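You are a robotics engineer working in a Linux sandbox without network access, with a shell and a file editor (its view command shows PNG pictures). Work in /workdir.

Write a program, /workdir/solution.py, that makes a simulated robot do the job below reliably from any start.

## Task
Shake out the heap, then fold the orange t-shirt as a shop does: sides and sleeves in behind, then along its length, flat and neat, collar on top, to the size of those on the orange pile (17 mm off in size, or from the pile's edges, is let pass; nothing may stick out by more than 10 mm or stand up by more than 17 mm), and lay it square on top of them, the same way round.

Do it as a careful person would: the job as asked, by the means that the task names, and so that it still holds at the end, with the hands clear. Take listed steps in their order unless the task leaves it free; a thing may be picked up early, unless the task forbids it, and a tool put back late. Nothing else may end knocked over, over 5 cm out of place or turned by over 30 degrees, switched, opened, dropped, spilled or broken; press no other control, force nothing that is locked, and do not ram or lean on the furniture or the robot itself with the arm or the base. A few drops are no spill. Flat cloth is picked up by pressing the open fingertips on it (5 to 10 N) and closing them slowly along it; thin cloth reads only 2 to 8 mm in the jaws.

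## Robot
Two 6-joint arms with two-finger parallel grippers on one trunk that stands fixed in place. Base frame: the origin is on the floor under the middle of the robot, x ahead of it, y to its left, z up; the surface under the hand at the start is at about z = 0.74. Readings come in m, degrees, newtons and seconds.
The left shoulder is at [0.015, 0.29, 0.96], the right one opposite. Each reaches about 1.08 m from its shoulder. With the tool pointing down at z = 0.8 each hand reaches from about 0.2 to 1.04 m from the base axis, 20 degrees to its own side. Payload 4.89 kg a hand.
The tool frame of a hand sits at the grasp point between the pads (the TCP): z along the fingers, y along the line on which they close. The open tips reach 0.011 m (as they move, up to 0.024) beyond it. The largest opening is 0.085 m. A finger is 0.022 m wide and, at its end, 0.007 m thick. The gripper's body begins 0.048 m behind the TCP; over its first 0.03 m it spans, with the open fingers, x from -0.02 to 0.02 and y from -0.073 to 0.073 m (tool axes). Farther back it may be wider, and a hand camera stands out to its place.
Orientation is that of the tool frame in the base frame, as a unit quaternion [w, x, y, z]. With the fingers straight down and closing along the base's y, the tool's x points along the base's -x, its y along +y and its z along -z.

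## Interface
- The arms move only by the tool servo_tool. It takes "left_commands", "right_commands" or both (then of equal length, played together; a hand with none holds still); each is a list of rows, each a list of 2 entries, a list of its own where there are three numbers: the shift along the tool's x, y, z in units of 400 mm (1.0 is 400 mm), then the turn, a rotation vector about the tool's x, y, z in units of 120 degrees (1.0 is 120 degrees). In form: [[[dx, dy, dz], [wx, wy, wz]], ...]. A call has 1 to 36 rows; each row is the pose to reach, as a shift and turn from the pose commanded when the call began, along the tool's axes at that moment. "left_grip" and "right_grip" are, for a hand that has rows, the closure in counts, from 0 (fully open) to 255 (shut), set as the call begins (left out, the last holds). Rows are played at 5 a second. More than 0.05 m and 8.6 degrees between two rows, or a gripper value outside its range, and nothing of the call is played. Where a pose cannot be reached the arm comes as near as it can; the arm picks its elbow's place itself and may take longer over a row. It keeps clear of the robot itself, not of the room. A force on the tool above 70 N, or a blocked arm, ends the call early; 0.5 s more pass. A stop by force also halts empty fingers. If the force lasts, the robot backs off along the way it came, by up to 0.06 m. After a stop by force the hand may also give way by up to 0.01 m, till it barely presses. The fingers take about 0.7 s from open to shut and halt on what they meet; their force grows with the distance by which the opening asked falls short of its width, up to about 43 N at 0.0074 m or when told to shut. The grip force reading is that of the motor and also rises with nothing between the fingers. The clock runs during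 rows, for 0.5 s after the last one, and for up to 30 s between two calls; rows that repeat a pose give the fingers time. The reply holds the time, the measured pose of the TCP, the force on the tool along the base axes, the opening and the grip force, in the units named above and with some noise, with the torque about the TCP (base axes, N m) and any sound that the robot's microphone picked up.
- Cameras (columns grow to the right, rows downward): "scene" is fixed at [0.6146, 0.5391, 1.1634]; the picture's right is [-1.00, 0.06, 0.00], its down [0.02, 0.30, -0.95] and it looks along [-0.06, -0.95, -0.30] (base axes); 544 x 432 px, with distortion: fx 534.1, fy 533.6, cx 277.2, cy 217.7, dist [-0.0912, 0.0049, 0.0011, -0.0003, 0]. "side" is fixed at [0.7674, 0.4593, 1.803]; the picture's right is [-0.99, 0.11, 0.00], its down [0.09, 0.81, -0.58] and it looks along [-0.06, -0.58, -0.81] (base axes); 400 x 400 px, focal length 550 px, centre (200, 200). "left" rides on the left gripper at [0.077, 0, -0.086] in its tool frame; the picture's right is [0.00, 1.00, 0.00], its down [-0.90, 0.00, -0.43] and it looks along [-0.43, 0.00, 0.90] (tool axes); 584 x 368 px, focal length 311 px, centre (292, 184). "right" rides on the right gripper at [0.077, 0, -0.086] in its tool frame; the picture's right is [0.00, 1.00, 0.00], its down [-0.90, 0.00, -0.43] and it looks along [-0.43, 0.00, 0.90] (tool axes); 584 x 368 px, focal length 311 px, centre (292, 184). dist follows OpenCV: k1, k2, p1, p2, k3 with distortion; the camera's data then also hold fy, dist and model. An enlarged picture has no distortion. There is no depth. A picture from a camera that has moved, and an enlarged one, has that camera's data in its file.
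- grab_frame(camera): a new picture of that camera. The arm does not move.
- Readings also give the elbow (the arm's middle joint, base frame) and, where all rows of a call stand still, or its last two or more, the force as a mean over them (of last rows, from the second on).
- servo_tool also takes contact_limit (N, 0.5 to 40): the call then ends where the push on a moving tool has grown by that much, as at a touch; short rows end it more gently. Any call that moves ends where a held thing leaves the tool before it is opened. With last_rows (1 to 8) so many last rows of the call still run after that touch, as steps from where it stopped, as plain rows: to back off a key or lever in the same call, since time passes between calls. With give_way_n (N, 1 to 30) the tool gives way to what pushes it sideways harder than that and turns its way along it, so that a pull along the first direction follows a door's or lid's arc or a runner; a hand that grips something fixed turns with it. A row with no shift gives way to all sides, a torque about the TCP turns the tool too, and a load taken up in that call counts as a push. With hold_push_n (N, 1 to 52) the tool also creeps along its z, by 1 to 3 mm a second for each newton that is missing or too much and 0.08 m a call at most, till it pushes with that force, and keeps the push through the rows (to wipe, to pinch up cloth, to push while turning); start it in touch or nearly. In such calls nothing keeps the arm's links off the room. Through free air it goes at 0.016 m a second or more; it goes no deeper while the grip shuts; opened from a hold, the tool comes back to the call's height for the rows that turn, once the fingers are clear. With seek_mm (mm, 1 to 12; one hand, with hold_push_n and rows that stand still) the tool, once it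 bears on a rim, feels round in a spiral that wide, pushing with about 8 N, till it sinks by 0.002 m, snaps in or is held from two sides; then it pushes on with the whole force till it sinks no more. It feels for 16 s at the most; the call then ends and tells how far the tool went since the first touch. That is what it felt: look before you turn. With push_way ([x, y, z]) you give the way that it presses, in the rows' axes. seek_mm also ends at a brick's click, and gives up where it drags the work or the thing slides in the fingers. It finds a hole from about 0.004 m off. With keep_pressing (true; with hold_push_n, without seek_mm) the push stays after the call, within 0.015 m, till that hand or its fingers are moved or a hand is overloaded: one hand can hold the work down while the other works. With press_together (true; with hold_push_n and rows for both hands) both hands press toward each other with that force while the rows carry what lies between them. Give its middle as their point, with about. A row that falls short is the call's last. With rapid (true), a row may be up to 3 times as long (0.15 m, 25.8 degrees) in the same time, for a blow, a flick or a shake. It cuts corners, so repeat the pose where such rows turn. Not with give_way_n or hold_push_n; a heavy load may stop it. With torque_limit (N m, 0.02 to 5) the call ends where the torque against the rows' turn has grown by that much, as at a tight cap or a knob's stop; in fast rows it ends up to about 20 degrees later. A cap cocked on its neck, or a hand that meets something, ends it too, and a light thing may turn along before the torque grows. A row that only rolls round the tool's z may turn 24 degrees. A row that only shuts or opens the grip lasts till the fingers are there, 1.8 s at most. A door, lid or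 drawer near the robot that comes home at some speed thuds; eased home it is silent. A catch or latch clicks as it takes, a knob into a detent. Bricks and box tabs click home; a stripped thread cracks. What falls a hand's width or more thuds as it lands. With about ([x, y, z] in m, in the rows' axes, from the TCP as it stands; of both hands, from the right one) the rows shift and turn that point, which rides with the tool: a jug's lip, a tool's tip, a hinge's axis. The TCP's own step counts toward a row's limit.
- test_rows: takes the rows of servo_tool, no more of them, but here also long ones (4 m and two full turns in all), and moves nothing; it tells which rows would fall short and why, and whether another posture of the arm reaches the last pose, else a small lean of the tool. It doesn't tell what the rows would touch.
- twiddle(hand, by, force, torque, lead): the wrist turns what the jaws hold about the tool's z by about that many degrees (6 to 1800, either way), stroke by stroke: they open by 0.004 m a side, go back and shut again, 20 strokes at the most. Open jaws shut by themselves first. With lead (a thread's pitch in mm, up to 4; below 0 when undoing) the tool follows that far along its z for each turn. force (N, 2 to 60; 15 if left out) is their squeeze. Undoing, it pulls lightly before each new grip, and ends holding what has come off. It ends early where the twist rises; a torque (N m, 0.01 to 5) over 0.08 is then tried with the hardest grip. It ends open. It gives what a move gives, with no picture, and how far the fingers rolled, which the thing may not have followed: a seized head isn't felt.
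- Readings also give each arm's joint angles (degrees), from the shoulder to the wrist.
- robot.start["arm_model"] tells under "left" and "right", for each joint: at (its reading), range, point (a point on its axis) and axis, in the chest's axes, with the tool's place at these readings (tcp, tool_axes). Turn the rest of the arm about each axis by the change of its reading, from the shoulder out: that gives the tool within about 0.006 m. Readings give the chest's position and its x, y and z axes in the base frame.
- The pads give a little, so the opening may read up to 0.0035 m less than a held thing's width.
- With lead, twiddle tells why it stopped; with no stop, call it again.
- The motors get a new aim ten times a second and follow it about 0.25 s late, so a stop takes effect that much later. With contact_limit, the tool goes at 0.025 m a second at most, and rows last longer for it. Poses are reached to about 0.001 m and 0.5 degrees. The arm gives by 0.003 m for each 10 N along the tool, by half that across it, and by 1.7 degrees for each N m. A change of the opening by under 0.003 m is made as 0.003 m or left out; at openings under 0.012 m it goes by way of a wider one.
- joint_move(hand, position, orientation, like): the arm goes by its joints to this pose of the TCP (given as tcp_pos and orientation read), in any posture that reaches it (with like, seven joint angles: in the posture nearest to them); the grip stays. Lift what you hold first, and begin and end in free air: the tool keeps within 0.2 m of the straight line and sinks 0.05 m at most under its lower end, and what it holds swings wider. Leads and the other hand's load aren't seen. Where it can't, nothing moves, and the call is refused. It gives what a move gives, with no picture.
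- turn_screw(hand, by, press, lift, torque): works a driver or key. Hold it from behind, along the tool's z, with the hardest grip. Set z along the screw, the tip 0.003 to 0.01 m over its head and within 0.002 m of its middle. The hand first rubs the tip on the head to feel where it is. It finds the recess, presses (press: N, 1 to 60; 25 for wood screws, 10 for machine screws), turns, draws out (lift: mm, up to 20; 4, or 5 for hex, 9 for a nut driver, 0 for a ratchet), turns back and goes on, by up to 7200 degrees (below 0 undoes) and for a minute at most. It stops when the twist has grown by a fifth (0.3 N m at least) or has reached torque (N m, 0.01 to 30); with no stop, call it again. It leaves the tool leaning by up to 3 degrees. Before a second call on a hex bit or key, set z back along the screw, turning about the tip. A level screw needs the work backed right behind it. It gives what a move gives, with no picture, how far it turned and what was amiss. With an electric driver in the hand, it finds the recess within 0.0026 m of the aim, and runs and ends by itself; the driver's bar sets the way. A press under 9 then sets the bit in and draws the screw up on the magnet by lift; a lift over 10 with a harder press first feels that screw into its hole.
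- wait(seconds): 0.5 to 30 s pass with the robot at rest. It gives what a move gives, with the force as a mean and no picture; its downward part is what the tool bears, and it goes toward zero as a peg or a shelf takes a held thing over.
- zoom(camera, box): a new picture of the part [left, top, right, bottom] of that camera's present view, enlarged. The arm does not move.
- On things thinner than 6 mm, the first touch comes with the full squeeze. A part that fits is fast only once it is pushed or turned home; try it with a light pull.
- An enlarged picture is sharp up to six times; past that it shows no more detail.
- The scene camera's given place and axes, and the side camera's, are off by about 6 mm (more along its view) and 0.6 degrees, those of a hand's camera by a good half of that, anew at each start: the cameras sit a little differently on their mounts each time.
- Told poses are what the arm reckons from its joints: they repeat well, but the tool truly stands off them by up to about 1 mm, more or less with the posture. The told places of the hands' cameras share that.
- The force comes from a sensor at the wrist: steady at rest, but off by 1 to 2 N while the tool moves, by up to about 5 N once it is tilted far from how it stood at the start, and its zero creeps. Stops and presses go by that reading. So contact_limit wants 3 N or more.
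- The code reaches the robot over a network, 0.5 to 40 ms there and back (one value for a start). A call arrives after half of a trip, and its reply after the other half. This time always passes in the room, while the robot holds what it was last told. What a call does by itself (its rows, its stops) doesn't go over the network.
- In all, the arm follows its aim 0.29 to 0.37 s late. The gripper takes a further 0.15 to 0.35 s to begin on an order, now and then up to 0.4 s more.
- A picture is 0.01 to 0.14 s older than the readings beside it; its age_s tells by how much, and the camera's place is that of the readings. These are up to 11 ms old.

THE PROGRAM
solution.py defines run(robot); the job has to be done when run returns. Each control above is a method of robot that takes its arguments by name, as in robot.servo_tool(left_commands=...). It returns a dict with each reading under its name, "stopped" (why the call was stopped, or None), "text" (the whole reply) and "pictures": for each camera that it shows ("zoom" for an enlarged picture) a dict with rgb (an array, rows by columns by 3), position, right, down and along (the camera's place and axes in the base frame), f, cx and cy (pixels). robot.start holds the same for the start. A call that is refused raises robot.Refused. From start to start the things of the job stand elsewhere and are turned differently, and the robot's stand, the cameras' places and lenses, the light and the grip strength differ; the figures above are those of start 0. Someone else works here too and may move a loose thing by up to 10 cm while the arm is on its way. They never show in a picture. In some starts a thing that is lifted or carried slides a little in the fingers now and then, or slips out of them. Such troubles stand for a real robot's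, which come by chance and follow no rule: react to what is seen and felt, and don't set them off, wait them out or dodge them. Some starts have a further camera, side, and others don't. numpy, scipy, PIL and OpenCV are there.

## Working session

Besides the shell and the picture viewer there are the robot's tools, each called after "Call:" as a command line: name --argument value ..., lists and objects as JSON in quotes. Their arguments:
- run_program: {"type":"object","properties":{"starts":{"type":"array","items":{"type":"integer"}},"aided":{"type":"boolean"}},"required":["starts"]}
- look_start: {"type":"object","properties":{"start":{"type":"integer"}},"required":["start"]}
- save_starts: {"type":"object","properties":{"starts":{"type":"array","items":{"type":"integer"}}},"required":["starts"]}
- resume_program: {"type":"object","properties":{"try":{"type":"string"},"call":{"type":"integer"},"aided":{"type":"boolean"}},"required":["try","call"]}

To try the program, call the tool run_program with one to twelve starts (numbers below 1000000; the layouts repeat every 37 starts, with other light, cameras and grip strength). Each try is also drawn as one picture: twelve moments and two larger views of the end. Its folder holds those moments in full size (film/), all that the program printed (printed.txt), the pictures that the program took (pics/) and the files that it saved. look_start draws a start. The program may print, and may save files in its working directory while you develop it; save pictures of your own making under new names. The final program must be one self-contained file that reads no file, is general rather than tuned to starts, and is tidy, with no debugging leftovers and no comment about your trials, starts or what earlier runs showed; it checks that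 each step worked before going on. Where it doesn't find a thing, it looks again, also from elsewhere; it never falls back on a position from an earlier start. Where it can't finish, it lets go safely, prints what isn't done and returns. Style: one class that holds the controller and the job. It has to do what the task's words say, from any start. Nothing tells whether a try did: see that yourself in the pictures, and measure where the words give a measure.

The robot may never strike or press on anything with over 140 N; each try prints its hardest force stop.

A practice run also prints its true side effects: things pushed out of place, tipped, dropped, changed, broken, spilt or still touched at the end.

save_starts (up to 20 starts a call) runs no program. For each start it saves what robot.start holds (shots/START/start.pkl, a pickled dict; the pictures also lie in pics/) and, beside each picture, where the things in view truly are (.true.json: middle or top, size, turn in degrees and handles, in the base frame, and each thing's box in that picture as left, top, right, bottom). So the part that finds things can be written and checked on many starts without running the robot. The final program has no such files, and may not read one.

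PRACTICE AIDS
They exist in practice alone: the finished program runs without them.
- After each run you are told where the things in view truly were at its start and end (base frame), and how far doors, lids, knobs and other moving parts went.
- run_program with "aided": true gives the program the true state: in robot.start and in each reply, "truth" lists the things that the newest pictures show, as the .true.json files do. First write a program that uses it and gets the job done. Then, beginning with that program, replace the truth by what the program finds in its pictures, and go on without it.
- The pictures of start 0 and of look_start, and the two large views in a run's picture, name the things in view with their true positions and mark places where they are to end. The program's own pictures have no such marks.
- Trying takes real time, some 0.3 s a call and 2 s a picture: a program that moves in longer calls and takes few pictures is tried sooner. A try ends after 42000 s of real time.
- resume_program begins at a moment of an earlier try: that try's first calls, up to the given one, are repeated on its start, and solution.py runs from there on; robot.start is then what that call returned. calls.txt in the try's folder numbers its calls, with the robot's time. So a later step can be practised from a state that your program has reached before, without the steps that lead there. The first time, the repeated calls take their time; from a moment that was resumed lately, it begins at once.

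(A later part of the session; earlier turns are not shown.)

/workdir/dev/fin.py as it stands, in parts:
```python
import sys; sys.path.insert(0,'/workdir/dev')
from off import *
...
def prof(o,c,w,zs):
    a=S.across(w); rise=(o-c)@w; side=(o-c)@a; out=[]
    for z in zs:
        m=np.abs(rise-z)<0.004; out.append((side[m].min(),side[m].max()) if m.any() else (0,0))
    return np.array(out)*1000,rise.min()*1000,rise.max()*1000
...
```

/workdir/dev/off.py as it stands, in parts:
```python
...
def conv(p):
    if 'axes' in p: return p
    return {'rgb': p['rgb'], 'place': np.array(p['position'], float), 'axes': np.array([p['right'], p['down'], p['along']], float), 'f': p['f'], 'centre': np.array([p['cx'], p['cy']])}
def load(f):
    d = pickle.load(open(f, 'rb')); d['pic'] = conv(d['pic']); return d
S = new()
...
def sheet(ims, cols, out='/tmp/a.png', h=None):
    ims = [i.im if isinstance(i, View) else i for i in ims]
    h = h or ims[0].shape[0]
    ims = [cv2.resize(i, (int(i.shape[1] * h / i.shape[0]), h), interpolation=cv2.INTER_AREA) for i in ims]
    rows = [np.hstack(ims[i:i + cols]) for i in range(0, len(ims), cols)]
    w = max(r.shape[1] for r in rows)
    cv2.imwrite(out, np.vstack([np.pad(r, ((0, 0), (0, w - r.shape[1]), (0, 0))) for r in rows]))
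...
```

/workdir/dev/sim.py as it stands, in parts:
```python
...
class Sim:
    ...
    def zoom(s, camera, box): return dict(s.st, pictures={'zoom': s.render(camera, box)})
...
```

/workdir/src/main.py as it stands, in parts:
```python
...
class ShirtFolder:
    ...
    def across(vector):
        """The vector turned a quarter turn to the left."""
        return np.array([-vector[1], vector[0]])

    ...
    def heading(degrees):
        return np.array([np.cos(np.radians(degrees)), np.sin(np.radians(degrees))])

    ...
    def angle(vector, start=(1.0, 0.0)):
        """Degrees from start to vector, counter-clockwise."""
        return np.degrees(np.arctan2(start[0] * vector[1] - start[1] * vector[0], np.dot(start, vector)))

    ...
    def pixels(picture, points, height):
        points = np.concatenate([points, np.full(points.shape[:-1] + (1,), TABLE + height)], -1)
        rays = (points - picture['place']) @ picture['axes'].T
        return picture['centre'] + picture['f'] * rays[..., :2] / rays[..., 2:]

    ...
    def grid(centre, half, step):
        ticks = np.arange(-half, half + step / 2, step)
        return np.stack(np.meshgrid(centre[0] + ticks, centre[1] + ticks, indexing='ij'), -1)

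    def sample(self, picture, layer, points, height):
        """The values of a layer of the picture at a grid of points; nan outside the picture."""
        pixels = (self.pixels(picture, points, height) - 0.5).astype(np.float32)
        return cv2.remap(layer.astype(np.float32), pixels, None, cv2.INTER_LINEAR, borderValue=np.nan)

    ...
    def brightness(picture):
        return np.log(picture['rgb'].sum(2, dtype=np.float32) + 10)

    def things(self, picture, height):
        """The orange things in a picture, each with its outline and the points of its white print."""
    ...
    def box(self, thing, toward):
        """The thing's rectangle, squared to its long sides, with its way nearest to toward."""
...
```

```bash
cd /workdir; sed -n 420,780p solution.py
```

```text
            white = filled & (tint < 0) & (bright > np.median(bright[filled & (tint > 0)]) + 0.1)
            thickest = cv2.minMaxLoc(cv2.distanceTransform(white.astype(np.uint8), cv2.DIST_L2, 3))[3]
            patches = cv2.connectedComponents(white.astype(np.uint8))[1]
            emblem = patches == patches[thickest[::-1]]
            white_places, emblem_places = (self.places(picture, (np.argwhere(mask)[::4, ::-1] + 0.5) / 2, height)
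                                           for mask in (white, emblem))
            outline = self.evenly(outline if area > 0 else outline[::-1])
            found.append({'outline': outline, 'area': abs(area), 'middle': self.middle(outline), 'height': height,
                          'print': white_places, 'print area': abs(area) * white.sum() / filled.sum(),
                          'emblem': emblem_places.mean(0), 'emblem area': abs(area) * emblem.sum() / filled.sum()})
        return found

    @staticmethod
    def evenly(ring):
        ring = np.vstack([ring, ring[:1]])
        way = np.r_[0, np.cumsum(np.linalg.norm(np.diff(ring, axis=0), axis=1))]
        for _ in range(2):
            ticks = np.arange(0, way[-1], SPACING / 4)
            ring = np.stack([np.interp(ticks, way, column) for column in ring.T], 1)
            ring = gaussian_filter1d(ring, 2, axis=0, mode='wrap')
            way = np.r_[0, np.cumsum(np.linalg.norm(np.diff(ring, axis=0), axis=1))]
        return ring[::4]

    def seen_whole(self, picture, thing):
        """Whether a thing keeps clear of the picture's borders and of the open fingers."""
        column, row = np.abs(self.pixels(picture, thing['outline'], thing['height']) - [292, 0]).T
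        return not np.any((column > 289) | (row < 3) | (row > 365) | ((row > 222) & (column > 103)))

    def viewpoint(self, hand, place, height, yaw=0.0, lean=12.0):
        """The pose that puts the hand's camera over a place, looking nearly straight down."""
        pose = np.array([0.0, 0.0, 0.0, yaw, *(lean * self.heading(yaw))])
        for _ in range(2):
            tcp, axes = self.frame(pose)
            pose[:3] += np.array([*place, TABLE + height]) - tcp - axes @ CAMERA
            pose = self.leaned(hand, pose)
        return pose

    def view(self, hand, place, height, shift=(0.0, 0.0), **posture):
        """A picture from over a place, or from beside that with the camera turned the same way."""
        pose, other = self.viewpoint(hand, place, height, **posture) + [*shift, 0, 0, 0, 0], HANDS[hand == 'left']
        self.travel({hand: self.leaned(hand, pose), other: self.aside(other)}, FULL_OPENING)
        return self.picture(hand)

    def close_up(self, hand, picture, points, height):
        """An enlarged picture of the part of the present view that holds the points."""
        pixels = self.pixels(picture, points, height)
        size = picture['rgb'].shape[1::-1]
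        box = np.r_[np.clip(pixels.min(0) - 10, 0, np.subtract(size, 40)), np.clip(pixels.max(0) + 10, 40, size)]
        return self.picture(hand, [int(value) for value in box])

    def look(self, hand, place, height, level, wanted):
        """A sharp view of the wanted thing nearest to a place, from over it. None if there is none."""
        for last in (False, False, True):
            picture = self.view(hand, place - [0.17 * (height - level), 0], height)
            found = [thing for thing in self.things(picture, level) if wanted(thing)]
            if not found:
                return None
            thing = min(found, key=lambda thing: np.linalg.norm(thing['middle'] - place))
            centre = (thing['outline'].min(0) + thing['outline'].max(0)) / 2
            if last or (self.seen_whole(picture, thing) and np.linalg.norm(centre - place) < 0.06):
                picture = self.close_up(hand, picture, thing['outline'], level)
                return min(self.things(picture, level) or [thing],
                           key=lambda sharp: np.linalg.norm(sharp['middle'] - thing['middle']))
            if not self.seen_whole(picture, thing):
                height = min(height + 0.05, 0.63)
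            place = centre

    def calibrate(self, hand, place, height, level):
        """Find the camera's error from how the scene shifts when the camera is turned on the spot."""
        points, step, views = self.grid(place, 0.09, 0.001), 0.001, []
        for yaw in (100.0, 0.0):
            picture = self.view(hand, place, height, yaw=yaw, lean=16.0)
            picture = self.close_up(hand, picture, points.reshape(-1, 2), level)
            patch = self.sample(picture, self.brightness(picture), points, level)
            patch = np.nan_to_num(patch, nan=np.nanmean(patch))
            views.append((gaussian_filter(patch, 1.2) - gaussian_filter(patch, 6), self.measured_frame(hand)[1]))
        match = cv2.matchTemplate(views[0][0], views[1][0][25:-25, 25:-25], cv2.TM_CCOEFF_NORMED)
        shift = (np.array(np.unravel_index(match.argmax(), match.shape)) - 25) * step
        self.camera_turn[hand] = np.zeros(3)
        if match.max() > 0.4 and np.abs(shift).max() < 0.023:
            effect = (height - level) * np.array([[0, -1, 0], [1, 0, 0]]) @ (views[0][1] - views[1][1])
            level_axes = views[1][1][:2].T
            self.camera_turn[hand] = level_axes @ np.linalg.solve(effect @ level_axes, -shift)

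    def heights(self, hand, place, level, half):
        """Points round a place and the height of the surface at each, from three views."""
        points, pictures = self.grid(place, half, 0.0015), []
        for shift in ((-0.09, 0.0), (-0.05, 0.09), (0.0, 0.0)):
            picture = self.view(hand, place, level + 0.36, shift, lean=16.0)
            pictures.append(self.close_up(hand, picture, points.reshape(-1, 2), level))
        levels = np.arange(max(-0.004, level - 0.05), level + 0.05, 0.001)
        layers, scores = [self.brightness(picture) for picture in pictures], []
        for height in levels:
            details = []
            for picture, layer in zip(pictures, layers):
                patch = np.nan_to_num(self.sample(picture, layer, points, height), nan=layer.mean())
                detail = gaussian_filter(patch, 0.5) - gaussian_filter(patch, 2)
                details.append(detail / np.sqrt(gaussian_filter(detail ** 2, 2) + 1e-5))
            scores.append(gaussian_filter(sum(a * b for a, b in itertools.combinations(details, 2)), 2.5))
        return points, median_filter(levels[np.argmax(scores, 0)], 7)

    def still_there(self, hand, place, thing):
        """Whether the cloth round a place under the hand lies as it did when it was looked at."""
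        picture, points = self.picture(hand), self.grid(place, 0.024, 0.004)
        seen = self.sample(picture, self.orange(picture), points, thing['height']) > 0
        depth = self.depths(thing, points)
        if len(thing['print']):
            seen |= (cdist(points.reshape(-1, 2), thing['print']).min(1) < 0.008).reshape(seen.shape) & (depth > 0)
        return np.mean(((depth > 0.008) & ~seen) | ((depth < -0.012) & seen)) < 0.2

    def find_wall(self, picture, limit):
        """The y of the side wall: the faint straight line at its foot, to the right of the limit."""
        xs, ys = np.arange(0.36, 0.68, 0.004), np.arange(limit - 0.36, limit + 0.04, 0.002)
        points = np.stack(np.meshgrid(xs, ys, indexing='ij'), -1)
        patch = self.sample(picture, self.brightness(picture), points, 0.0)
        patch[self.sample(picture, self.orange(picture), points, 0.0) > -0.1] = np.nan
        groove = gaussian_filter1d(patch, 6, axis=1, truncate=2) - gaussian_filter1d(patch, 1.5, axis=1)
        depth = np.percentile(np.nan_to_num(groove), 35, axis=0) * (ys < limit)
        return ys[depth.argmax()] + 0.008 if depth.max() > 0.006 else limit - 0.01

    # ------------------------------------------------------------------ reading outlines

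    def box(self, thing, toward):
        """The thing's rectangle, squared to its long sides, with its way nearest to toward."""
        outline = thing['outline']
        centre, _, turn = cv2.minAreaRect(outline.astype(np.float32))
        way = max((self.heading(turn + 90 * quarter) for quarter in range(4)), key=lambda way: way @ toward)
        along, aside = (outline - centre) @ way, (outline - centre) @ self.across(way)
        inner = np.abs(along) < along.max() - 0.035
        sides = [self.line_through(outline[inner & (aside * side > 0)]) for side in (1, -1)]
        way = self.unit(sum(direction * np.sign(direction @ way) for _, direction in sides))
        axes = np.array([way, self.across(way)])
        low, high = (outline @ axes.T).min(0), (outline @ axes.T).max(0)
        jut = max(((outline[inner] - point) @ self.across(direction) * side * np.sign(direction @ way)).max()
                  for side, (point, direction) in zip((1, -1), sides))
        return {**thing, 'centre': (low + high) / 2 @ axes, 'way': way, 'length': high[0] - low[0],
                'width': high[1] - low[1], 'body width': (sides[0][0] - sides[1][0]) @ axes[1], 'jut': jut}

    @staticmethod
    def looks_folded(thing):
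        size = sorted(cv2.minAreaRect(thing['outline'].astype(np.float32))[1])
        return 0.14 < size[0] and size[1] < 0.3 and thing['area'] > 0.83 * size[0] * size[1]

    def is_shirt(self, thing):
        """Whether a thing is, or holds, the loose shirt and is not just the pile."""
        return not (self.looks_folded(thing) and thing['area'] < 1.35 * self.pile['area']
                    and np.linalg.norm(thing['middle'] - self.pile['middle']) < 0.15)

    def own(self, box, points):
        """Points in a box's own axes: from its centre along its way and to the left."""
        return (points - box['centre']) @ np.array([box['way'], self.across(box['way'])]).T

    def off_pile(self, points):
        """How far points lie outside the pile's rectangle."""
        return (np.abs(self.own(self.pile, points)) - [self.pile['length'] / 2, self.pile['width'] / 2]).max(-1)

    def corners(self, outline):
        """The outline's corners, each with the direction into the cloth and its sharpness in degrees."""
        back, ahead = np.roll(outline, 8, 0) - outline, np.roll(outline, -8, 0) - outline
        turn = np.array([self.angle(leaving, -coming) for coming, leaving in zip(back, ahead)])
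        peaks = np.flatnonzero((turn == maximum_filter1d(turn, 17, mode='wrap')) & (turn > 30))
        return [(outline[i], self.unit(self.unit(back[i]) + self.unit(ahead[i])), turn[i]) for i in peaks]

    def find_hem(self, outline):
        """The hem with the sides that rise square from it, and the way up the shirt; or None."""
        count, side = len(outline), 85
        first, span = np.meshgrid(np.arange(count), np.arange(135, 200, 2), indexing='ij')
        start, end = outline[first], outline[(first + span) % count]
        width = np.linalg.norm(end - start, axis=2) + 1e-9
        rise = (end - start)[..., ::-1] * [-1, 1] / width[..., None] * side * SPACING
        misfit = (np.linalg.norm(outline[(first - side) % count] - start - rise, axis=2)
                  + np.linalg.norm(outline[(first + span + side) % count] - end - rise, axis=2)
                  + np.abs(width - SHIRT_WIDTH) + 0.5 * (span * SPACING - width))
        best = np.unravel_index(misfit.argmin(), misfit.shape)
        if misfit[best] > 0.12:
            return None
        first, last = first[best], first[best] + span[best]
        hem, *sides = (self.line_through(outline[np.arange(*stretch) % count]) for stretch in (
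            (first + 10, last - 10), (first - side, first - 12), (last + 12, last + side)))
        ends = [self.crossing(hem, side) for side in sides]
        up = self.across(self.unit(ends[1] - ends[0]))
        return {'ends': ends, 'middle': (ends[0] + ends[1]) / 2, 'up': up, 'misfit': misfit[best]}

    def neck(self, outline, hem):
        """The place between the collar's two points."""
        aside, rise = (outline - hem['middle']) @ self.across(hem['up']), (outline - hem['middle']) @ hem['up']
        middle = np.mean([np.percentile(aside[np.abs(rise - 0.2) < 0.02], share) for share in (20, 80)])
        return np.mean([outline[np.argmax(rise * ((aside - middle) * side > 0.025))] for side in (1, -1)], 0)

    # ------------------------------------------------------------------ finding the things

    def survey(self):
        """Find the pile, the wall beside it and the loose shirt."""
        for place in ((0.46, -0.3), (0.6, -0.3), (0.36, -0.33), (0.5, -0.1), (0.5, 0.1)):
            picture = self.view('right', np.array(place), 0.61, lean=16.0)
            for thing in self.things(picture, 0.02):
                if self.looks_folded(thing) and thing['print area'] > 1e-3 and self.pile is None:
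                    self.pile = thing
                    self.wall = self.find_wall(picture, thing['outline'][:, 1].min())
                elif thing['area'] < 0.2 and not self.seen_near(thing, self.pile and self.pile['middle']):
                    self.shirt_place = thing['middle']
            if self.pile and self.seen_near(self.pile, self.shirt_place):
                self.shirt_place = None
            if self.pile and self.shirt_place is not None:
                break
        else:
            raise RuntimeError('the pile or the loose shirt is not to be seen')
        self.calibrate('right', self.pile['middle'], 0.42, 0.03)
        self.pile['top'] = float(np.median(self.heights('right', self.pile['middle'], 0.045, 0.05)[1]))
        self.measure_pile()

    def measure_pile(self):
        """Find where the pile's top shirt lies and which way its collar points."""
        top = self.pile['top']
        for height in (top + 0.36, 0.6):
            pile = self.look('right', self.pile['middle'], height, top - 0.008,
                             lambda thing: self.looks_folded(thing) or not self.seen_near(thing, self.shirt_place))
            if pile and self.looks_folded(pile):
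                break
        else:
            raise RuntimeError('the pile is not to be seen')
        _, size, turn = cv2.minAreaRect(pile['outline'].astype(np.float32))
        box = self.box(pile, self.heading(turn + 90 * (size[1] > size[0])))
        collar = box['way'] * np.sign((box['centre'] - pile['print'].mean(0)) @ box['way'])
        self.pile = {**self.box(pile, collar), 'top': top}
        self.work = np.array([WORK_X, np.clip(pile['outline'][:, 1].max() + 0.28, 0.04, 0.25)])

    @staticmethod
    def seen_near(thing, place):
        return place is not None and np.linalg.norm(thing['middle'] - place) < 0.1

    def look_at_shirt(self, height=0.58, level=0.004):
        """Look at the loose shirt where it was left, or else wherever it has got to, be that the pile."""
        def wanted(thing):
            return self.is_shirt(thing) and side * thing['middle'][1] > -0.15

        for place in (self.shirt_place, self.work, np.array([0.68, -0.2]), self.pile['middle']):
            hand, side = ('left', 1) if place[1] > -0.02 else ('right', -1)
            shirt = self.look(hand, place, height, level, wanted)
            if shirt and self.camera_turn[hand] is None:
                self.calibrate(hand, shirt['middle'], 0.5, level)
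                shirt = self.look(hand, place, height, level, wanted)
            if shirt:
                self.shirt_place = (shirt['outline'].min(0) + shirt['outline'].max(0)) / 2
                return shirt
            height = 0.58
        return self.look_at_stack()

    def look_at_stack(self):
        """The pile with what lies on it, seen as one thing."""
        stack = self.look('right', self.pile['middle'], self.pile['top'] + 0.38, self.pile['top'] + 0.018,
                          lambda thing: True)
        if stack is None:
            raise RuntimeError('the pile is not to be seen')
        return self.box(stack, self.pile['way'])

    # ------------------------------------------------------------------ opening the shirt

    def abreast(self, pinches, stations, half=None):
        """Two tracks from the pinches through stations of (middle, height, way that the pair faces)."""
        gap = pinches[0][:2] - pinches[1][:2]
        facing = -self.across(self.unit(gap))
        tracks = [[pinch] for pinch in pinches]
        for track, side in zip(tracks, (1, -1)):
            for middle, height, way, *spread in stations:
                place = middle + side * self.across(way) * (spread[0] if spread else np.linalg.norm(gap) / 2)
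                track.append(np.array([*place, height, track[0][3] + self.angle(way, facing), *track[0][4:]]))
        return tracks

    def shake(self):
        """Jerk the hanging shirt down and up twice."""
        rows = [self.here(up=by) for by in (-0.07, -0.07, 0.0, 0.0, -0.07, -0.07, 0.0, 0.0, 0.0)]
        return self.play(rows, rapid=True) and len(self.holding()) == 2

    def put_down(self):
        """After a mishap, trail whatever is still held over the free place and let go of it."""
        if self.holding():
            here = self.here()
            way = [{hand: self.leaned(hand, [*(self.work + [along, side]), height, here[hand][3], 0, 0])
                    for hand, side in zip(HANDS, (0.15, -0.15))} for along, height in ((0.14, 0.36), (-0.17, 0.015))]
            for waypoint in [self.raised(here, 0.08)] + way:
                self.move(waypoint) or self.move(waypoint)
            self.shirt_place = self.work
        self.let_go()

    def fetch(self, shirt, choice):
        """Lift the shirt away from the pile by a free end or its highest part, and trail it down."""
        ends = sorted((corner for corner in self.corners(shirt['outline']) if self.off_pile(corner[0]) > 0.04),
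                      key=lambda corner: -self.off_pile(corner[0]))
        if ends and choice % 3 < 2:
            corner, inward, _ = ends[choice % len(ends)]
            pinch = self.end_pinch('left' if corner[1] > 0 else 'right', corner, inward)
        else:
            points, surface = self.heights('right', shirt['middle'], self.pile['top'] + 0.01, 0.12)
            inner = self.depths(shirt, points) > 0.025
            points, surface = points[inner], median_filter(surface, 15)[inner]
            place = points[surface.argmax()]
            if self.off_pile(place) < 0 and surface.max() < self.pile['top'] + 0.012:
                raise RuntimeError('the loose shirt is not to be seen')
            pinch = self.pose(place, surface.max() - 0.01)
        hand, other = HANDS if pinch[1] > 0 else HANDS[::-1]
        pinch[3] = (pinch[3] + 90) % 180 - 90
        self.travel({other: self.aside(other)})
        if self.pinch({hand: self.leaned(hand, pinch, self.heading(pinch[3]))}, 0.045, shirt):
            stations = ((shirt['middle'], 0.5), (self.work + [0.15, 0], 0.5), (self.work + [0.15, 0], 0.3),
                        (self.work - [0.15, 0], 0.02))
            self.carry(*({hand: self.leaned(hand, [*place, height, pinch[3], 0, 0])} for place, height in stations))
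            self.shirt_place = self.work
            self.let_go([hand])

    @staticmethod
    def shows_front(shirt):
        return shirt['print area'] > 3.5e-3 and shirt['area'] > 0.07

    def straight_between(self, outline, first, second):
        """Whether the outline runs straight from one of its corners to another."""
        start, end = sorted(cdist([first, second], outline).argmin(1))
        stretch = min(outline[start:end], np.vstack([outline[end:], outline[:start]]), key=len)
        return np.abs((stretch - first) @ self.across(self.unit(second - first))).mean() < 0.012

    def promise(self, shirt, hem, pair):
        """How well the shirt is likely to fall open when it hangs from a pair of its corners."""
        (first, _, first_turn), (second, _, second_turn) = pair
        span = np.linalg.norm(first - second)
        score = min(span, 0.5) + 2e-4 * (min(first_turn, 85) + min(second_turn, 85))
        if hem or self.shows_front(shirt):      # the cuffs are best: they lie on either side of the chest
            chest = hem['middle'] + 0.31 * hem['up'] if hem else shirt['emblem']
            return score - 3 * max(0.0, np.linalg.norm((first + second) / 2 - chest) - 0.06)
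        held = [any(np.linalg.norm(corner - place) < 0.06 for place in self.last_held) for corner in (first, second)]
        if all(held):
            return score - 0.3
        hung_lowest = max(first[0], second[0]) > shirt['outline'][:, 0].max() - 0.03
        like_hem = any(held) and hung_lowest and span > 0.2 and self.straight_between(shirt['outline'], first, second)
        return score + 0.35 * like_hem

    def shake_out(self, shirt, hem, choice):
        """Take the shirt by two corners, stretch and shake it, and trail it down toward the robot."""
        ahead = np.array([1.0, 0.0])
        pairs = sorted(itertools.combinations(self.corners(shirt['outline']), 2),
                       key=lambda pair: -self.promise(shirt, hem, pair))
        for pair in pairs[choice:choice + 4]:
            pair = sorted(pair, key=lambda corner: -corner[0][1])
            pinches = [self.end_pinch(hand, corner, inward) for hand, (corner, inward, _) in zip(HANDS, pair)]
            middle, gap = (pinches[0][:2] + pinches[1][:2]) / 2, pinches[0][:2] - pinches[1][:2]
            start, wide = max(np.linalg.norm(gap) / 2, 0.12), max(np.linalg.norm(gap) / 2, 0.215)
            way, room = self.plan(*self.abreast(pinches, [
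                (middle + 0.15 * (self.work - middle), 0.15, -self.across(self.unit(gap)), start),
                (self.work + 0.12 * ahead, 0.42, ahead, start), (self.work + 0.12 * ahead, 0.42, ahead, wide),
                (self.work + 0.2 * ahead, 0.35, ahead, wide), (self.work - 0.19 * ahead, 0.015, ahead, wide)]))
            if room > 0.005:
                break
        else:
            self.fetch(shirt, choice)
            return False
        if not self.pinch(way[0], 0.045, shirt, hover=0.15):
            return False
        if self.carry(*way[1:3]):
            self.move(way[3], contact_limit=5)
            slack = {hand: (pose - way[3][hand]) * [0, 1, 0, 0, 0, 0] for hand, pose in self.here().items()}
            if (len(self.holding()) == 2 and self.shake()
                    and self.carry(*({hand: poses[hand] + slack[hand] for hand in HANDS} for poses in way[4:]))):
```

```bash
cd /workdir; sed -n 780,1094p solution.py
```

```text
                    and self.carry(*({hand: poses[hand] + slack[hand] for hand in HANDS} for poses in way[4:]))):
                self.shaken, self.shirt_place = True, self.work - 0.03 * ahead
                self.last_held = [pose[:2] for pose in self.here().values()]
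                self.let_go()
                return True
        self.put_down()
        return False

    def end_pinch(self, hand, corner, inward):
        """A pinch of a corner, across it unless the hand has to lean too far for that."""
        options = []
        for turn in (0, 30, -30, 60, -60, 90):
            pose = self.pose(corner + 0.019 * inward, 0.003, self.heading(self.angle(inward) + turn))
            leaned = self.leaned(hand, pose, self.heading(pose[3]))
            room = self.arm(hand, leaned)[0]
            options.append((min(room['reach'], room['wall'] - 0.018) < 0.01,
                            np.linalg.norm(leaned[4:]) + 0.25 * abs(turn), turn, pose))
        return min(options)[-1]

    @staticmethod
    def face_up(shirt, hem):
        """Whether the shirt's body shows its front: the print's letters lie below its emblem."""
        if shirt['print area'] < 2e-4:
            return False
        lowest = np.percentile((shirt['print'] - hem['middle']) @ hem['up'], 2)
        return 0.12 < lowest < min(0.26, (shirt['emblem'] - hem['middle']) @ hem['up'] - 0.05)

    def hang_by_hem(self, shirt, hem):
        """Lift the shirt by its hem's ends and trail it down on its front, if it can be collar nearest."""
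        up, along = hem['up'], self.unit(hem['ends'][1] - hem['ends'][0])
        front = up if self.face_up(shirt, hem) else -up
        pinches = [self.pose(self.rim(shirt['outline'], end + 0.017 * up, -inward) + 0.012 * inward, 0.003, inward)
                   for end, inward in zip(hem['ends'], (along, -along))]
        pinches.sort(key=lambda pinch: -pinch[:2] @ self.across(front))
        for turn in (0, 90, -90):
            way = self.heading(turn)
            if abs(self.angle(way, front)) > 125:
                continue
            poses, room = self.plan(*self.abreast(pinches, [
                (hem['middle'] + 0.05 * up, 0.14, front), (self.work - 0.14 * way, 0.47, way),
                (self.work - 0.25 * way, 0.465, way), (self.work + 0.2 * way, 0.012, way)]))
            if room > 0.005:
                break
        else:
            return False
        if self.pinch(poses[0], 0.042, shirt):
            if self.carry(*poses[1:3]) and self.shake() and self.carry(*poses[3:]):
                self.shirt_place, self.last_held = self.work, []
                self.let_go()
            else:
                self.put_down()
        return True

    def lies_flat(self, shirt, hem):
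        """Whether the shirt lies wide open on its front at the free place, its collar toward the robot."""
        neck = self.neck(shirt['outline'], hem)
        return (hem['misfit'] < 0.06 and shirt['print area'] < 1e-4
                and abs(np.linalg.norm(neck - hem['middle']) - SHIRT_LENGTH) < 0.02
                and abs(self.angle(-hem['up'])) < 15 and abs(self.angle(neck - hem['middle'], hem['up'])) < 7
                and np.linalg.norm((neck + hem['middle']) / 2 - self.work) < 0.07)

    def open_out(self):
        """Shake the shirt out and lay it flat on its front. Gives its view and its hem."""
        misses = hangs = 0
        while self.state['time_s'] < PATIENCE:
            shirt = self.look_at_shirt(0.58 if self.shaken else 0.48)
            hem = self.find_hem(shirt['outline']) if self.shaken else None
            if hem and hem['misfit'] > 0.08 and self.shows_front(shirt):
                hem = None
            if self.off_pile(shirt['outline']).min() < 0.005 and self.off_pile(shirt['middle']) < 0.08:
                self.fetch(shirt, misses)
                misses += 1
            elif hem and self.lies_flat(shirt, hem):
                return shirt, hem
            elif hem and hangs < 5 and self.hang_by_hem(shirt, hem):
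                hangs += 2 if hem['misfit'] < 0.06 else 1
            else:
                misses, hangs = 0 if self.shake_out(shirt, hem, misses // 2 % 4) else misses + 1, 0
        raise RuntimeError('the shirt does not come to lie flat')

    # ------------------------------------------------------------------ folding

    def fold(self, shirt, tracks, opening):
        """Pinch and turn over a part of the shirt. None if it is not picked up, False if it is lost."""
        way, room = self.plan(*tracks)
        if room < 0.005:
            return False
        if not self.pinch(way[0], opening, shirt):
            return None
        done = self.carry(*way[1:], rest=1)
        self.let_go()
        return done

    def fold_side(self, shirt, crease, up, out, bite):
        """Fold a side and its sleeve in over the line that runs up the shirt from crease."""
        outline = shirt['outline']
        rise, reach = (outline - crease) @ up, (outline - crease) @ out
        hem = self.rim(outline, crease + up * (rise[reach > 0.02].min() + 0.027), out)
        sleeve = outline[np.argmax((reach + 0.25 * rise) * (rise > 0.2))]
        tracks = []
        for place, arch, drop in ((hem - bite * out, 0.025, 0.012), (sleeve - bite * out, 0.055, 0.018)):
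            way = 2 * ((place - crease) @ out - 0.0075)
            tracks.append([self.pose(place - share * way * out,
                                     np.interp(share, (0, 0.3, 0.65, 1), (0.003, arch, arch, drop)),
                                     out, -20 * min(1.0, share / 0.7) * out) for share in np.linspace(0, 1, 13)])
        return self.fold(shirt, tracks, 0.042)

    def side_edge(self, shirt, crease, up, out):
        """The line of a folded side, as its start and its way up; None unless it is straight and in place."""
        rise, reach = ((shirt['outline'] - crease) @ way for way in (up, out))
        side = (rise > 0.03) & (rise < SHIRT_LENGTH - 0.06) & (reach > -0.07)
        if side.sum() < 140:
            return None
        point, direction = self.line_through(shirt['outline'][side & (rise > 0.09)])
        direction *= np.sign(direction @ up)
        stray = (shirt['outline'][side] - point) @ self.across(direction) * (self.across(up) @ out)
        start = point + direction * ((crease - point) @ direction)
        if (stray.max() < 0.012 and stray.min() > -0.03
                and abs((start - crease) @ out) < 0.025 and abs(self.angle(direction, up)) < 6):
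            return start, direction

    def fold_sides(self, shirt, hem):
        """Fold both sides in to the pile's width. Gives the strip, or None if it went wrong."""
        width = self.pile['body width'] - SPREAD
        start, up = hem['middle'], self.unit(self.neck(shirt['outline'], hem) - hem['middle'])
        for side, share in ((-1, 0.5), (1, 1.0)):
            up = self.unit(up + side * self.across(up) * share * TAPER / SHIRT_LENGTH)
            out = side * self.across(up)
            crease = start + out * share * (width - TAPER)
            for bite in (0.012, 0.015, 0.018):
                folded = self.fold_side(shirt, crease, up, out, bite)
                before, shirt = shirt, self.look_at_shirt()
                if folded is not None:
                    break
                crease = crease + shirt['middle'] - before['middle']
            edge = folded and self.side_edge(shirt, crease, up, out)
            if not edge:
                return None
            start, up = edge
        strip = self.box(shirt, up)
        return strip if abs(strip['body width'] - width + TAPER) < 0.015 else None

    def waist(self, strip, along):
        """The strip's middle and its width at a distance up from its centre."""
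        near = strip['outline'][np.abs(self.own(strip, strip['outline'])[:, 0] - along) < 0.015]
        left, right = (near[self.own(strip, near)[:, 1] * side > 0].mean(0) for side in (1, -1))
        return (left + right) / 2, np.linalg.norm(left - right)

    def fold_in_half(self, strip):
        """Turn the collar half over onto the hem half, low enough to keep the sleeves in. False if it fails."""
        for bite in (0.018, 0.022, 0.026):
            (hem, _), (chest, width) = (self.waist(strip, side * (strip['length'] / 2 - 0.045)) for side in (-1, 1))
            up, tracks = self.unit(chest - hem), []
            crease = chest + up * (0.045 - self.pile['length'] - 0.013)
            for side in (1, -1):
                line = crease + side * self.across(up) * (width / 2 - 0.016)
                radius = (self.rim(strip['outline'], line, up) - line) @ up - bite - 0.011
                tracks.append([self.pose(line + up * (0.011 + radius * np.cos(turn)),
                                         0.003 + 0.004 * turn + 0.45 * radius * np.sin(turn), up, -3 * turn * up)
                               for turn in np.linspace(0, np.pi, 19)])
            folded = self.fold(strip, tracks, 0.046)
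            if folded is not None:
                self.shirt_place = crease - up * self.pile['length'] / 2
                return folded
            strip = self.box(self.look_at_shirt(), up)
        return False

    def look_at_bundle(self):
        """The folded shirt on the table; None unless it lies print up and has about the pile's size."""
        shirt = self.look_at_shirt(0.42, 0.015)
        if not (self.looks_folded(shirt) and shirt['print area'] > 1e-3 and self.off_pile(shirt['middle']) > 0.1):
            return None
        bundle = self.box(shirt, np.array([1.0, 0.0]))
        aside = HOLD * self.across(bundle['way'])
        bundle.update(base=0.0, fold=[self.rim(bundle['outline'], bundle['centre'] + side * aside, -bundle['way'])
                                      for side in (1, -1)])
        if (-0.026 < bundle['length'] - self.pile['length'] < 0.024
                and -0.035 < bundle['width'] - self.pile['width'] < 0.012
                and bundle['jut'] < STICK_OUT + 0.002 and self.own(bundle, bundle['print'].mean(0))[0] < 0):
            return bundle

    # ------------------------------------------------------------------ onto the pile

    def bundle_way(self, bundle, centre, collar, base):
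        """The hands' way with the bundle's fold; the right hand's alone where the left cannot follow."""
        way, clear = bundle['way'], self.pile['top'] + 0.26
        middle, end = np.mean(bundle['fold'], 0) + 0.008 * way, centre - collar * (self.pile['length'] / 2 - 0.025)
        stations = [(middle, bundle['base'] + 0.008, way), (middle + 0.05 * way, bundle['base'] + 0.1, way),
                    (middle + 0.1 * way, clear, way), (end + 0.198 * collar, clear, collar)]
        stations += [(end + along * collar, base + height, collar)
                     for along, height in ((0.196, 0.228), (0.13, 0.145), (0.03, 0.05), (0.0, 0.034))]
        pinches = [self.pose(place + 0.008 * way, bundle['base'] + 0.008, way, tilt * self.across(way))
                   for place, tilt in zip(bundle['fold'], (29, 9))]
        poses, room = self.plan(*self.abreast(pinches, stations[1:]))
        if room < 0:
            poses = [{'right': self.leaned('right', self.pose(*station))} for station in stations]
            if min(min(self.arm('right', pose['right'])[0].values()) for pose in poses) < 0:
                raise RuntimeError('the pile is out of reach')
        return poses

    def move_bundle(self, bundle, centre, collar, base):
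        """Hang the bundle from its fold and trail it down round a centre, its collar end first."""
        poses = self.bundle_way(bundle, centre, collar, base)
        if not self.pinch(poses[0], 0.05, bundle):
            return False
        if not (self.carry(*poses[1:4], speed=0.035, rest=3) and self.carry(*poses[4:], speed=0.025, rest=1)):
            self.put_down()
            return False
        self.move(self.here(poses[0], up=-0.02), contact_limit=3)
        self.let_go(poses[0])
        return True

    def laid_fold(self, stack, bundle):
        """Where the middle of the fold lies in the pile's axes, going by the emblem; None if that is hidden."""
        if 0.7 < stack['emblem area'] / bundle['emblem area'] < 1.45:
            return (self.own(self.pile, stack['emblem']) - self.own(bundle, bundle['emblem'])
                    + self.own(bundle, np.mean(bundle['fold'], 0)))

    def sticks_out(self, stack):
        """How far anything but the pile juts from the laid shirt's sides or shows beside its shoulders."""
        along, aside = self.own(self.pile, stack['outline']).T
        shoulders = along > along.max() - 0.028
        return max([stack['jut']] + [reach.max() - reach[shoulders].max() for reach in (aside, -aside)
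                                     if reach.max() > self.pile['width'] / 2 - 0.002])

    def lies_square(self, stack, bundle):
        """Whether the shirt covers the pile and keeps to its size and its edges."""
        fold, pile = self.laid_fold(stack, bundle), self.pile
        return (fold is not None and np.abs(fold + [pile['length'] / 2, 0]).max() < OFF_SIZE
                and self.off_pile(stack['outline']).max() < OFF_SIZE and self.sticks_out(stack) < STICK_OUT
                and all(stack[size] - pile[size] < OFF_SIZE + 0.003 for size in ('length', 'width')))

    def pat_flat(self):
        """Press down what stands up from the shirt on the pile. False if something still does."""
        pile = self.pile
        for pats in (4, 2, 0):
            points, surface = self.heights('right', pile['centre'], pile['top'] + 0.02, 0.12)
            own, rise = self.own(pile, points), median_filter(surface, 11) - pile['top']
            inner = ((own > [-0.098, -0.06]) & (own < [0.066, 0.06])).all(-1)       # clear of the rims
            own, rise = own[inner], rise[inner]
            usual, highest = np.percentile(rise, (50, 99))
            if highest < 0.037:
                break
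            for _ in range(pats):
                along, aside = spot = np.clip(own[rise.argmax()], [-0.08, -0.04], [0.07, 0.04])
                self.pat(pile['centre'] + along * pile['way'] + aside * self.across(pile['way']), highest)
                rise = np.where(np.linalg.norm(own - spot, axis=1) < 0.045, 0.0, rise)
        return 0.008 < usual and highest < min(usual + STAND_UP, 0.048)

    def pat(self, place, rise):
        """Press the shut fingers lightly on a place of the laid shirt."""
        over = self.leaned('right', self.pose(place, self.pile['top'] + rise + 0.02))
        self.travel({'right': over}, 0.0)
        self.move({'right': over - [0, 0, rise + 0.015, 0, 0, 0]}, speed=0.005, contact_limit=3)
        self.move({'right': over}, speed=0.02)

    def take_back(self, stack, bundle):
        """Lift the shirt off the pile by its fold, if that can be told, and lay it on the free place."""
        fold, way = self.laid_fold(stack, bundle), self.pile['way']
        self.shirt_place = self.work + [0.08, 0.0]
        if fold is not None:
            middle = self.pile['centre'] + fold[0] * way + fold[1] * self.across(way)
            ends = [middle + side * HOLD * self.across(way) for side in (1, -1)]
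            self.move_bundle({**stack, 'way': way, 'fold': ends, 'base': self.pile['top'] + 0.008},
                             self.shirt_place, np.array([1.0, 0.0]), 0.0)

    def put_on_pile(self):
        """Lay the folded shirt on the pile. Gives the bundle as it lay before, or None if it is not laid."""
        for _ in range(3):
            bundle = self.look_at_bundle()
            if bundle is None:
                break
            self.measure_pile()
            if self.move_bundle(bundle, self.pile['centre'], self.pile['way'], self.pile['top']):
                return bundle

    def finish(self, bundle):
        """Pat the laid shirt flat. One that does not come to lie square and flat is taken off again."""
        stack = self.look_at_stack()
        if self.lies_square(stack, bundle):
            flat, stack = self.pat_flat(), self.look_at_stack()
            if flat and self.lies_square(stack, bundle):
                return True
        if self.state['time_s'] > 0.6 * PATIENCE:
            raise RuntimeError('the shirt lies on the pile, but not square and flat')
        self.take_back(stack, bundle)
        return False

    # ------------------------------------------------------------------ the job

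    def job(self):
        """Fold the shirt and lay it on the pile; after a step that went wrong it is shaken out anew."""
        self.survey()
        while self.state['time_s'] < PATIENCE:
            strip = self.fold_sides(*self.open_out())
            bundle = strip and self.fold_in_half(strip) and self.put_on_pile()
            if bundle and self.finish(bundle):
                return
        raise RuntimeError('the shirt is not folded and laid on the pile')

    def clear_hands(self):
        if self.holding():
            self.put_down()
        self.travel({hand: self.aside(hand) for hand in HANDS}, FULL_OPENING)

    def run(self):
        for step in (self.job, self.clear_hands):
            try:
                step()
            except (RuntimeError, ValueError, cv2.error, self.robot.Refused) as trouble:
                print(f'Not done: {trouble}.')


def run(robot):
    ShirtFolder(robot).run()
```

```bash
cd /workdir; for r in runs/022_start*; do echo $r $(ls $r/pics/*.png | wc -l) $(ls $r/pics/*.png | tail -6 | xargs -n1 basename); cat $r/printed.txt; done; ls runs/022_start215; ls runs/022_start215/film
```

```text
runs/022_start212 74 199_right.png 200_zoom.png 202_right.png 203_zoom.png 205_right.png 206_zoom.png
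runs/022_start213 74 197_right.png 198_zoom.png 200_right.png 201_zoom.png 203_right.png 204_zoom.png
runs/022_start214 81 215_right.png 216_zoom.png 218_right.png 220_right.png 222_right.png 223_zoom.png
runs/022_start215 174 571_right.png 572_zoom.png 574_right.png 575_zoom.png 577_right.png 578_zoom.png
runs/022_start216 73 205_right.png 206_zoom.png 208_right.png 209_zoom.png 211_right.png 212_zoom.png
runs/022_start217 81 220_right.png 221_zoom.png 223_right.png 225_right.png 227_right.png 228_zoom.png
runs/022_start218 73 205_right.png 206_zoom.png 208_right.png 209_zoom.png 211_right.png 212_zoom.png
runs/022_start219 74 197_right.png 198_zoom.png 200_right.png 201_zoom.png 203_right.png 204_zoom.png
runs/022_start220 73 196_right.png 197_zoom.png 199_right.png 200_zoom.png 202_right.png 203_zoom.png
runs/022_start221 73 194_right.png 195_zoom.png 197_right.png 198_zoom.png 200_right.png 201_zoom.png
runs/022_start222 73 196_right.png 197_zoom.png 199_right.png 200_zoom.png 202_right.png 203_zoom.png
runs/022_start223 73 197_right.png 198_zoom.png 200_right.png 201_zoom.png 203_right.png 204_zoom.png
calls.txt
film
film.png
pics
printed.txt
solution.py
00_0s.png
01_41s.png
02_66s.png
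03_105s.png
04_150s.png
05_190s.png
06_270s.png
07_342s.png
08_477s.png
09_662s.png
10_736s.png
11_859s.png
```

```bash
cd /workdir; cat runs/022_start212/pics/206_zoom.json; echo; tail -50 runs/022_start212/calls.txt | cut -c1-170; ls runs/022_start212/pics/*zoom.png | xargs -n1 basename | tr '\n' ' '
```

```text
{"position": [0.3867, -0.3593, 1.1602], "right": [0.0044, 1.0, -0.0003], "down": [0.971, -0.0042, 0.2393], "along": [0.2393, -0.0013, -0.971], "f": 557.8, "cx": 282.1, "cy": 231.6, "age_s": 0.043}
129 187.1 s zoom
130 188.2 s servo_tool
131 188.2 s grab_frame
132 188.2 s zoom
133 189.7 s servo_tool
134 189.7 s grab_frame
135 189.7 s zoom
136 191.2 s servo_tool
137 191.2 s grab_frame
138 191.2 s zoom
139 194.1 s servo_tool
140 197.4 s servo_tool
141 198.6 s servo_tool
142 199.8 s servo_tool
143 203.1 s servo_tool
144 204.5 s servo_tool
145 205.7 s servo_tool
146 209.0 s servo_tool
147 210.2 s servo_tool
148 211.4 s servo_tool
149 214.8 s servo_tool
150 216.0 s servo_tool
151 218.1 s servo_tool
152 218.1 s grab_frame
153 218.1 s zoom
154 219.5 s servo_tool
155 219.5 s grab_frame
156 219.6 s zoom
157 221.0 s servo_tool
158 221.0 s grab_frame
159 221.1 s zoom
160 224.0 s servo_tool
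161 226.9 s servo_tool
162 228.1 s servo_tool
163 229.4 s servo_tool
164 232.4 s servo_tool
165 233.6 s servo_tool
166 235.6 s servo_tool
167 235.7 s grab_frame
168 235.7 s zoom
169 237.1 s servo_tool
170 237.1 s grab_frame
171 237.2 s zoom
172 238.6 s servo_tool
173 238.6 s grab_frame
174 238.6 s zoom
175 241.0 s servo_tool
176 241.1 s grab_frame
177 241.1 s zoom
178 242.4 s servo_tool
006_zoom.png 009_zoom.png 013_zoom.png 016_zoom.png 019_zoom.png 022_zoom.png 026_zoom.png 049_zoom.png 052_zoom.png 056_zoom.png 061_zoom.png 081_zoom.png 099_zoom.png 115_zoom.png 131_zoom.png 135_zoom.png 154_zoom.png 157_zoom.png 160_zoom.png 163_zoom.png 180_zoom.png 183_zoom.png 187_zoom.png 197_zoom.png 200_zoom.png 203_zoom.png 206_zoom.png 
```

```bash
cd /workdir; cat > dev/meas22.py <<'E'
import sys; sys.path.insert(0,'/workdir/dev')
from off import *
from fin import prof
import os, itertools
from scipy.ndimage import gaussian_filter, median_filter
from scipy.spatial.transform import Rotation
TR={212:(0.447,-0.360,-91),213:(0.461,-0.393,-91),214:(0.473,-0.415,-60),215:(0.495,-0.392,-56),216:(0.419,-0.319,-121),217:(0.538,-0.508,-88),218:(0.467,-0.426,-103),219:(0.411,-0.511,-79),220:(0.362,-0.295,-96),221:(0.536,-0.467,-77),222:(0.467,-0.394,-74),223:(0.432,-0.374,-91)}
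def pic(f):
    p=json.load(open(f[:-4]+'.json')); p['rgb']=cv2.imread(f)[:,:,::-1].copy(); return conv(p)
def stereo(pictures,place,level,half):
    points=S.grid(place,half,0.0015)
    levels=np.arange(max(-0.004,level-0.05),level+0.05,0.001)
    layers,scores=[S.brightness(p) for p in pictures],[]
    for h in levels:
        det=[]
        for p,l in zip(pictures,layers):
            patch=np.nan_to_num(S.sample(p,l,points,h),nan=l.mean()); d=gaussian_filter(patch,0.5)-gaussian_filter(patch,2)
            det.append(d/np.sqrt(gaussian_filter(d**2,2)+1e-5))
        scores.append(gaussian_filter(sum(a*b for a,b in itertools.combinations(det,2)),2.5))
    return points,median_filter(levels[np.argmax(scores,0)],7)
ims=[];hs=[]
for s,(x,y,t) in TR.items():
    c=np.array([x,y]); w=S.heading(t+90)
    zs=sorted(glob.glob(f'/workdir/runs/022_start{s}/pics/*zoom.png')); P=[pic(f) for f in zs]
    # last look at the bare pile
    i=[k for k,p in enumerate(P) if abs(p['place'][2]-1.142)<0.008 and np.linalg.norm(p['place'][:2]-c+[0.06,0])<0.05][-1]
    pile=S.box(min(S.things(P[i],0.034),key=lambda t:np.linalg.norm(t['middle']-c)),w)
    off=pile['centre']-c
    fin=P[-1]
    th=min(S.things(fin,0.051),key=lambda t:np.linalg.norm(t['middle']-c))
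    # in the frame of the pile as the same camera saw it
    cc,ww=pile['centre'],pile['way']
    e,lo,hi=prof(th['outline'],cc,ww,[-.09,-.04,0,.04,.07]); b=S.box(th,ww)
    own=S.own(pile,th['outline'])*1e3
    pts,surf=stereo(P[-4:-1],cc,0.062,0.12); p0,s0=stereo(P[2:5],cc,0.045,0.05); top=np.median(s0)
    o=S.own(pile,pts); inner=((o>[-0.098,-0.06])&(o<[0.066,0.06])).all(-1); rise=(median_filter(surf,11)-top)
    print(s,os.path.basename(zs[i]),'pile %.0fx%.0f off %s turn %.1f top %.0f |'%(pile['length']*1e3,pile['width']*1e3,(off*1e3).round(),S.angle(ww,w),top*1e3),
      'w',np.diff(e).ravel().round().astype(int),'along %.0f..%.0f aside %.0f..%.0f'%(lo,hi,own[:,1].min(),own[:,1].max()),'box %.0fx%.0f turn %.1f jut %.0f'%(b['length']*1e3,b['width']*1e3,S.angle(b['way'],ww),b['jut']*1e3),'rise',(np.percentile(rise[inner],(50,99))*1e3).round())
    A=np.array([ww,S.across(ww)]); k=0.00066; W=S.grid((0,0),0.145,k)@A+cc; n=len(W)//2
    im=cv2.remap(np.ascontiguousarray(fin['rgb'][:,:,::-1]),(S.pixels(fin,W,0.051)-0.5).astype(np.float32),None,cv2.INTER_LINEAR)
    cv2.rectangle(im,(n-int(.092/k),n-int(.111/k)),(n+int(.092/k),n+int(.111/k)),(255,255,255),1); cv2.putText(im,str(s),(4,14),0,0.5,(0,255,0)); ims.append(im)
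sheet(ims,4)
E
python3 dev/meas22.py
```

```text
212 135_zoom.png pile 222x184 off [3. 6.] turn -0.4 top 40 | w [165 170 175 182 183] along -108..119 aside -88..97 box 229x184 turn 2.8 jut 4 rise [34. 43.]
213 013_zoom.png pile 145x179 off [ 3. -3.] turn -0.7 top 32 | w [162 166 170 176 180] along -112..113 aside -93..88 box 227x181 turn -1.8 jut 2 rise [32. 40.]
214 210_zoom.png pile 250x218 off [3. 5.] turn -11.2 top 31 | w [171 179 186 193 195] along -123..116 aside -101..105 box 224x194 turn 8.9 jut 1 rise [31. 39.]
215 513_zoom.png pile 217x182 off [-2. -3.] turn -0.4 top 38 | w [171 180 187 187 192] along -117..103 aside -101..92 box 221x193 turn -1.6 jut 2 rise [28. 33.]
216 141_zoom.png pile 222x184 off [0. 1.] turn 0.7 top 41 | w [169 171 182 186 192] along -115..117 aside -91..102 box 231x193 turn 2.9 jut 3 rise [32. 41.]
217 013_zoom.png pile 161x181 off [23. -1.] turn -0.5 top 36 | w [177 183 188 191 185] along -140..84 aside -105..87 box 225x192 turn -2.1 jut 1 rise [29. 37.]
218 013_zoom.png pile 167x179 off [ 5. -4.] turn 0.4 top 33 | w [163 167 171 180 178] along -112..111 aside -89..94 box 226x182 turn 1.4 jut 4 rise [32. 40.]
219 133_zoom.png pile 216x181 off [-3. -1.] turn -0.5 top 33 | w [163 172 179 187 183] along -113..109 aside -99..89 box 223x188 turn -2.6 jut 3 rise [31. 38.]
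220 013_zoom.png pile 153x179 off [ 9. -0.] turn -1.0 top 30 | w [165 169 177 191 190] along -114..104 aside -93..100 box 219x194 turn 1.3 jut 3 rise [32. 40.]
221 131_zoom.png pile 217x181 off [-3.  6.] turn -0.1 top 37 | w [167 175 185 183 183] along -110..115 aside -100..87 box 226x189 turn -2.1 jut 5 rise [30. 37.]
222 133_zoom.png pile 219x183 off [0. 0.] turn -0.1 top 38 | w [167 182 187 196 200] along -121..104 aside -107..96 box 225x201 turn -2.1 jut 2 rise [32. 39.]
223 134_zoom.png pile 220x181 off [2. 5.] turn -0.5 top 36 | w [162 168 173 185 185] along -107..114 aside -95..92 box 222x187 turn -0.5 jut 3 rise [32. 40.]
```

```bash
cd /workdir; sed -i 's/abs(p\[.place.\]\[2\]-1.142)<0.008 and/abs(p["place"][2]-P[-1]["place"][2]+0.02)<0.004 and abs(p["axes"][2][0]-0.239)<0.03 and/' dev/meas22.py; python3 dev/meas22.py
```

```text
212 135_zoom.png pile 222x184 off [3. 6.] turn -0.4 top 40 | w [165 170 175 182 183] along -108..119 aside -88..97 box 229x184 turn 2.8 jut 4 rise [34. 43.]
213 134_zoom.png pile 216x179 off [-3. -3.] turn -0.3 top 33 | w [160 166 170 175 179] along -106..119 aside -94..87 box 227x181 turn -2.2 jut 2 rise [31. 39.]
214 143_zoom.png pile 216x181 off [0. 1.] turn -0.2 top 31 | w [168 178 183 189 192] along -111..112 aside -100..94 box 224x194 turn -2.1 jut 1 rise [31. 38.]
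215 513_zoom.png pile 217x182 off [-2. -3.] turn -0.4 top 38 | w [171 180 187 187 192] along -117..103 aside -101..92 box 221x193 turn -1.6 jut 2 rise [28. 33.]
216 141_zoom.png pile 222x184 off [0. 1.] turn 0.7 top 41 | w [169 171 182 186 192] along -115..117 aside -91..102 box 231x193 turn 2.9 jut 3 rise [32. 41.]
217 147_zoom.png pile 219x182 off [ 4. -2.] turn -0.2 top 36 | w [173 181 186 190 191] along -121..102 aside -104..88 box 225x192 turn -2.4 jut 1 rise [29. 37.]
218 138_zoom.png pile 216x180 off [-1. -2.] turn -0.0 top 33 | w [162 166 170 179 178] along -106..117 aside -90..93 box 226x182 turn 1.9 jut 4 rise [32. 39.]
219 133_zoom.png pile 216x181 off [-3. -1.] turn -0.5 top 33 | w [163 172 179 187 183] along -113..109 aside -99..89 box 223x188 turn -2.6 jut 3 rise [31. 38.]
220 131_zoom.png pile 216x179 off [-0.  1.] turn -0.5 top 31 | w [161 167 175 187 192] along -105..114 aside -94..99 box 219x194 turn 0.8 jut 3 rise [31. 39.]
221 131_zoom.png pile 217x181 off [-3.  6.] turn -0.1 top 37 | w [167 175 185 183 183] along -110..115 aside -100..87 box 226x189 turn -2.1 jut 5 rise [30. 37.]
222 133_zoom.png pile 219x183 off [0. 0.] turn -0.1 top 38 | w [167 182 187 196 200] along -121..104 aside -107..96 box 225x201 turn -2.1 jut 2 rise [32. 39.]
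223 134_zoom.png pile 220x181 off [2. 5.] turn -0.5 top 36 | w [162 168 173 185 185] along -107..114 aside -95..92 box 222x187 turn -0.5 jut 3 rise [32. 40.]
```

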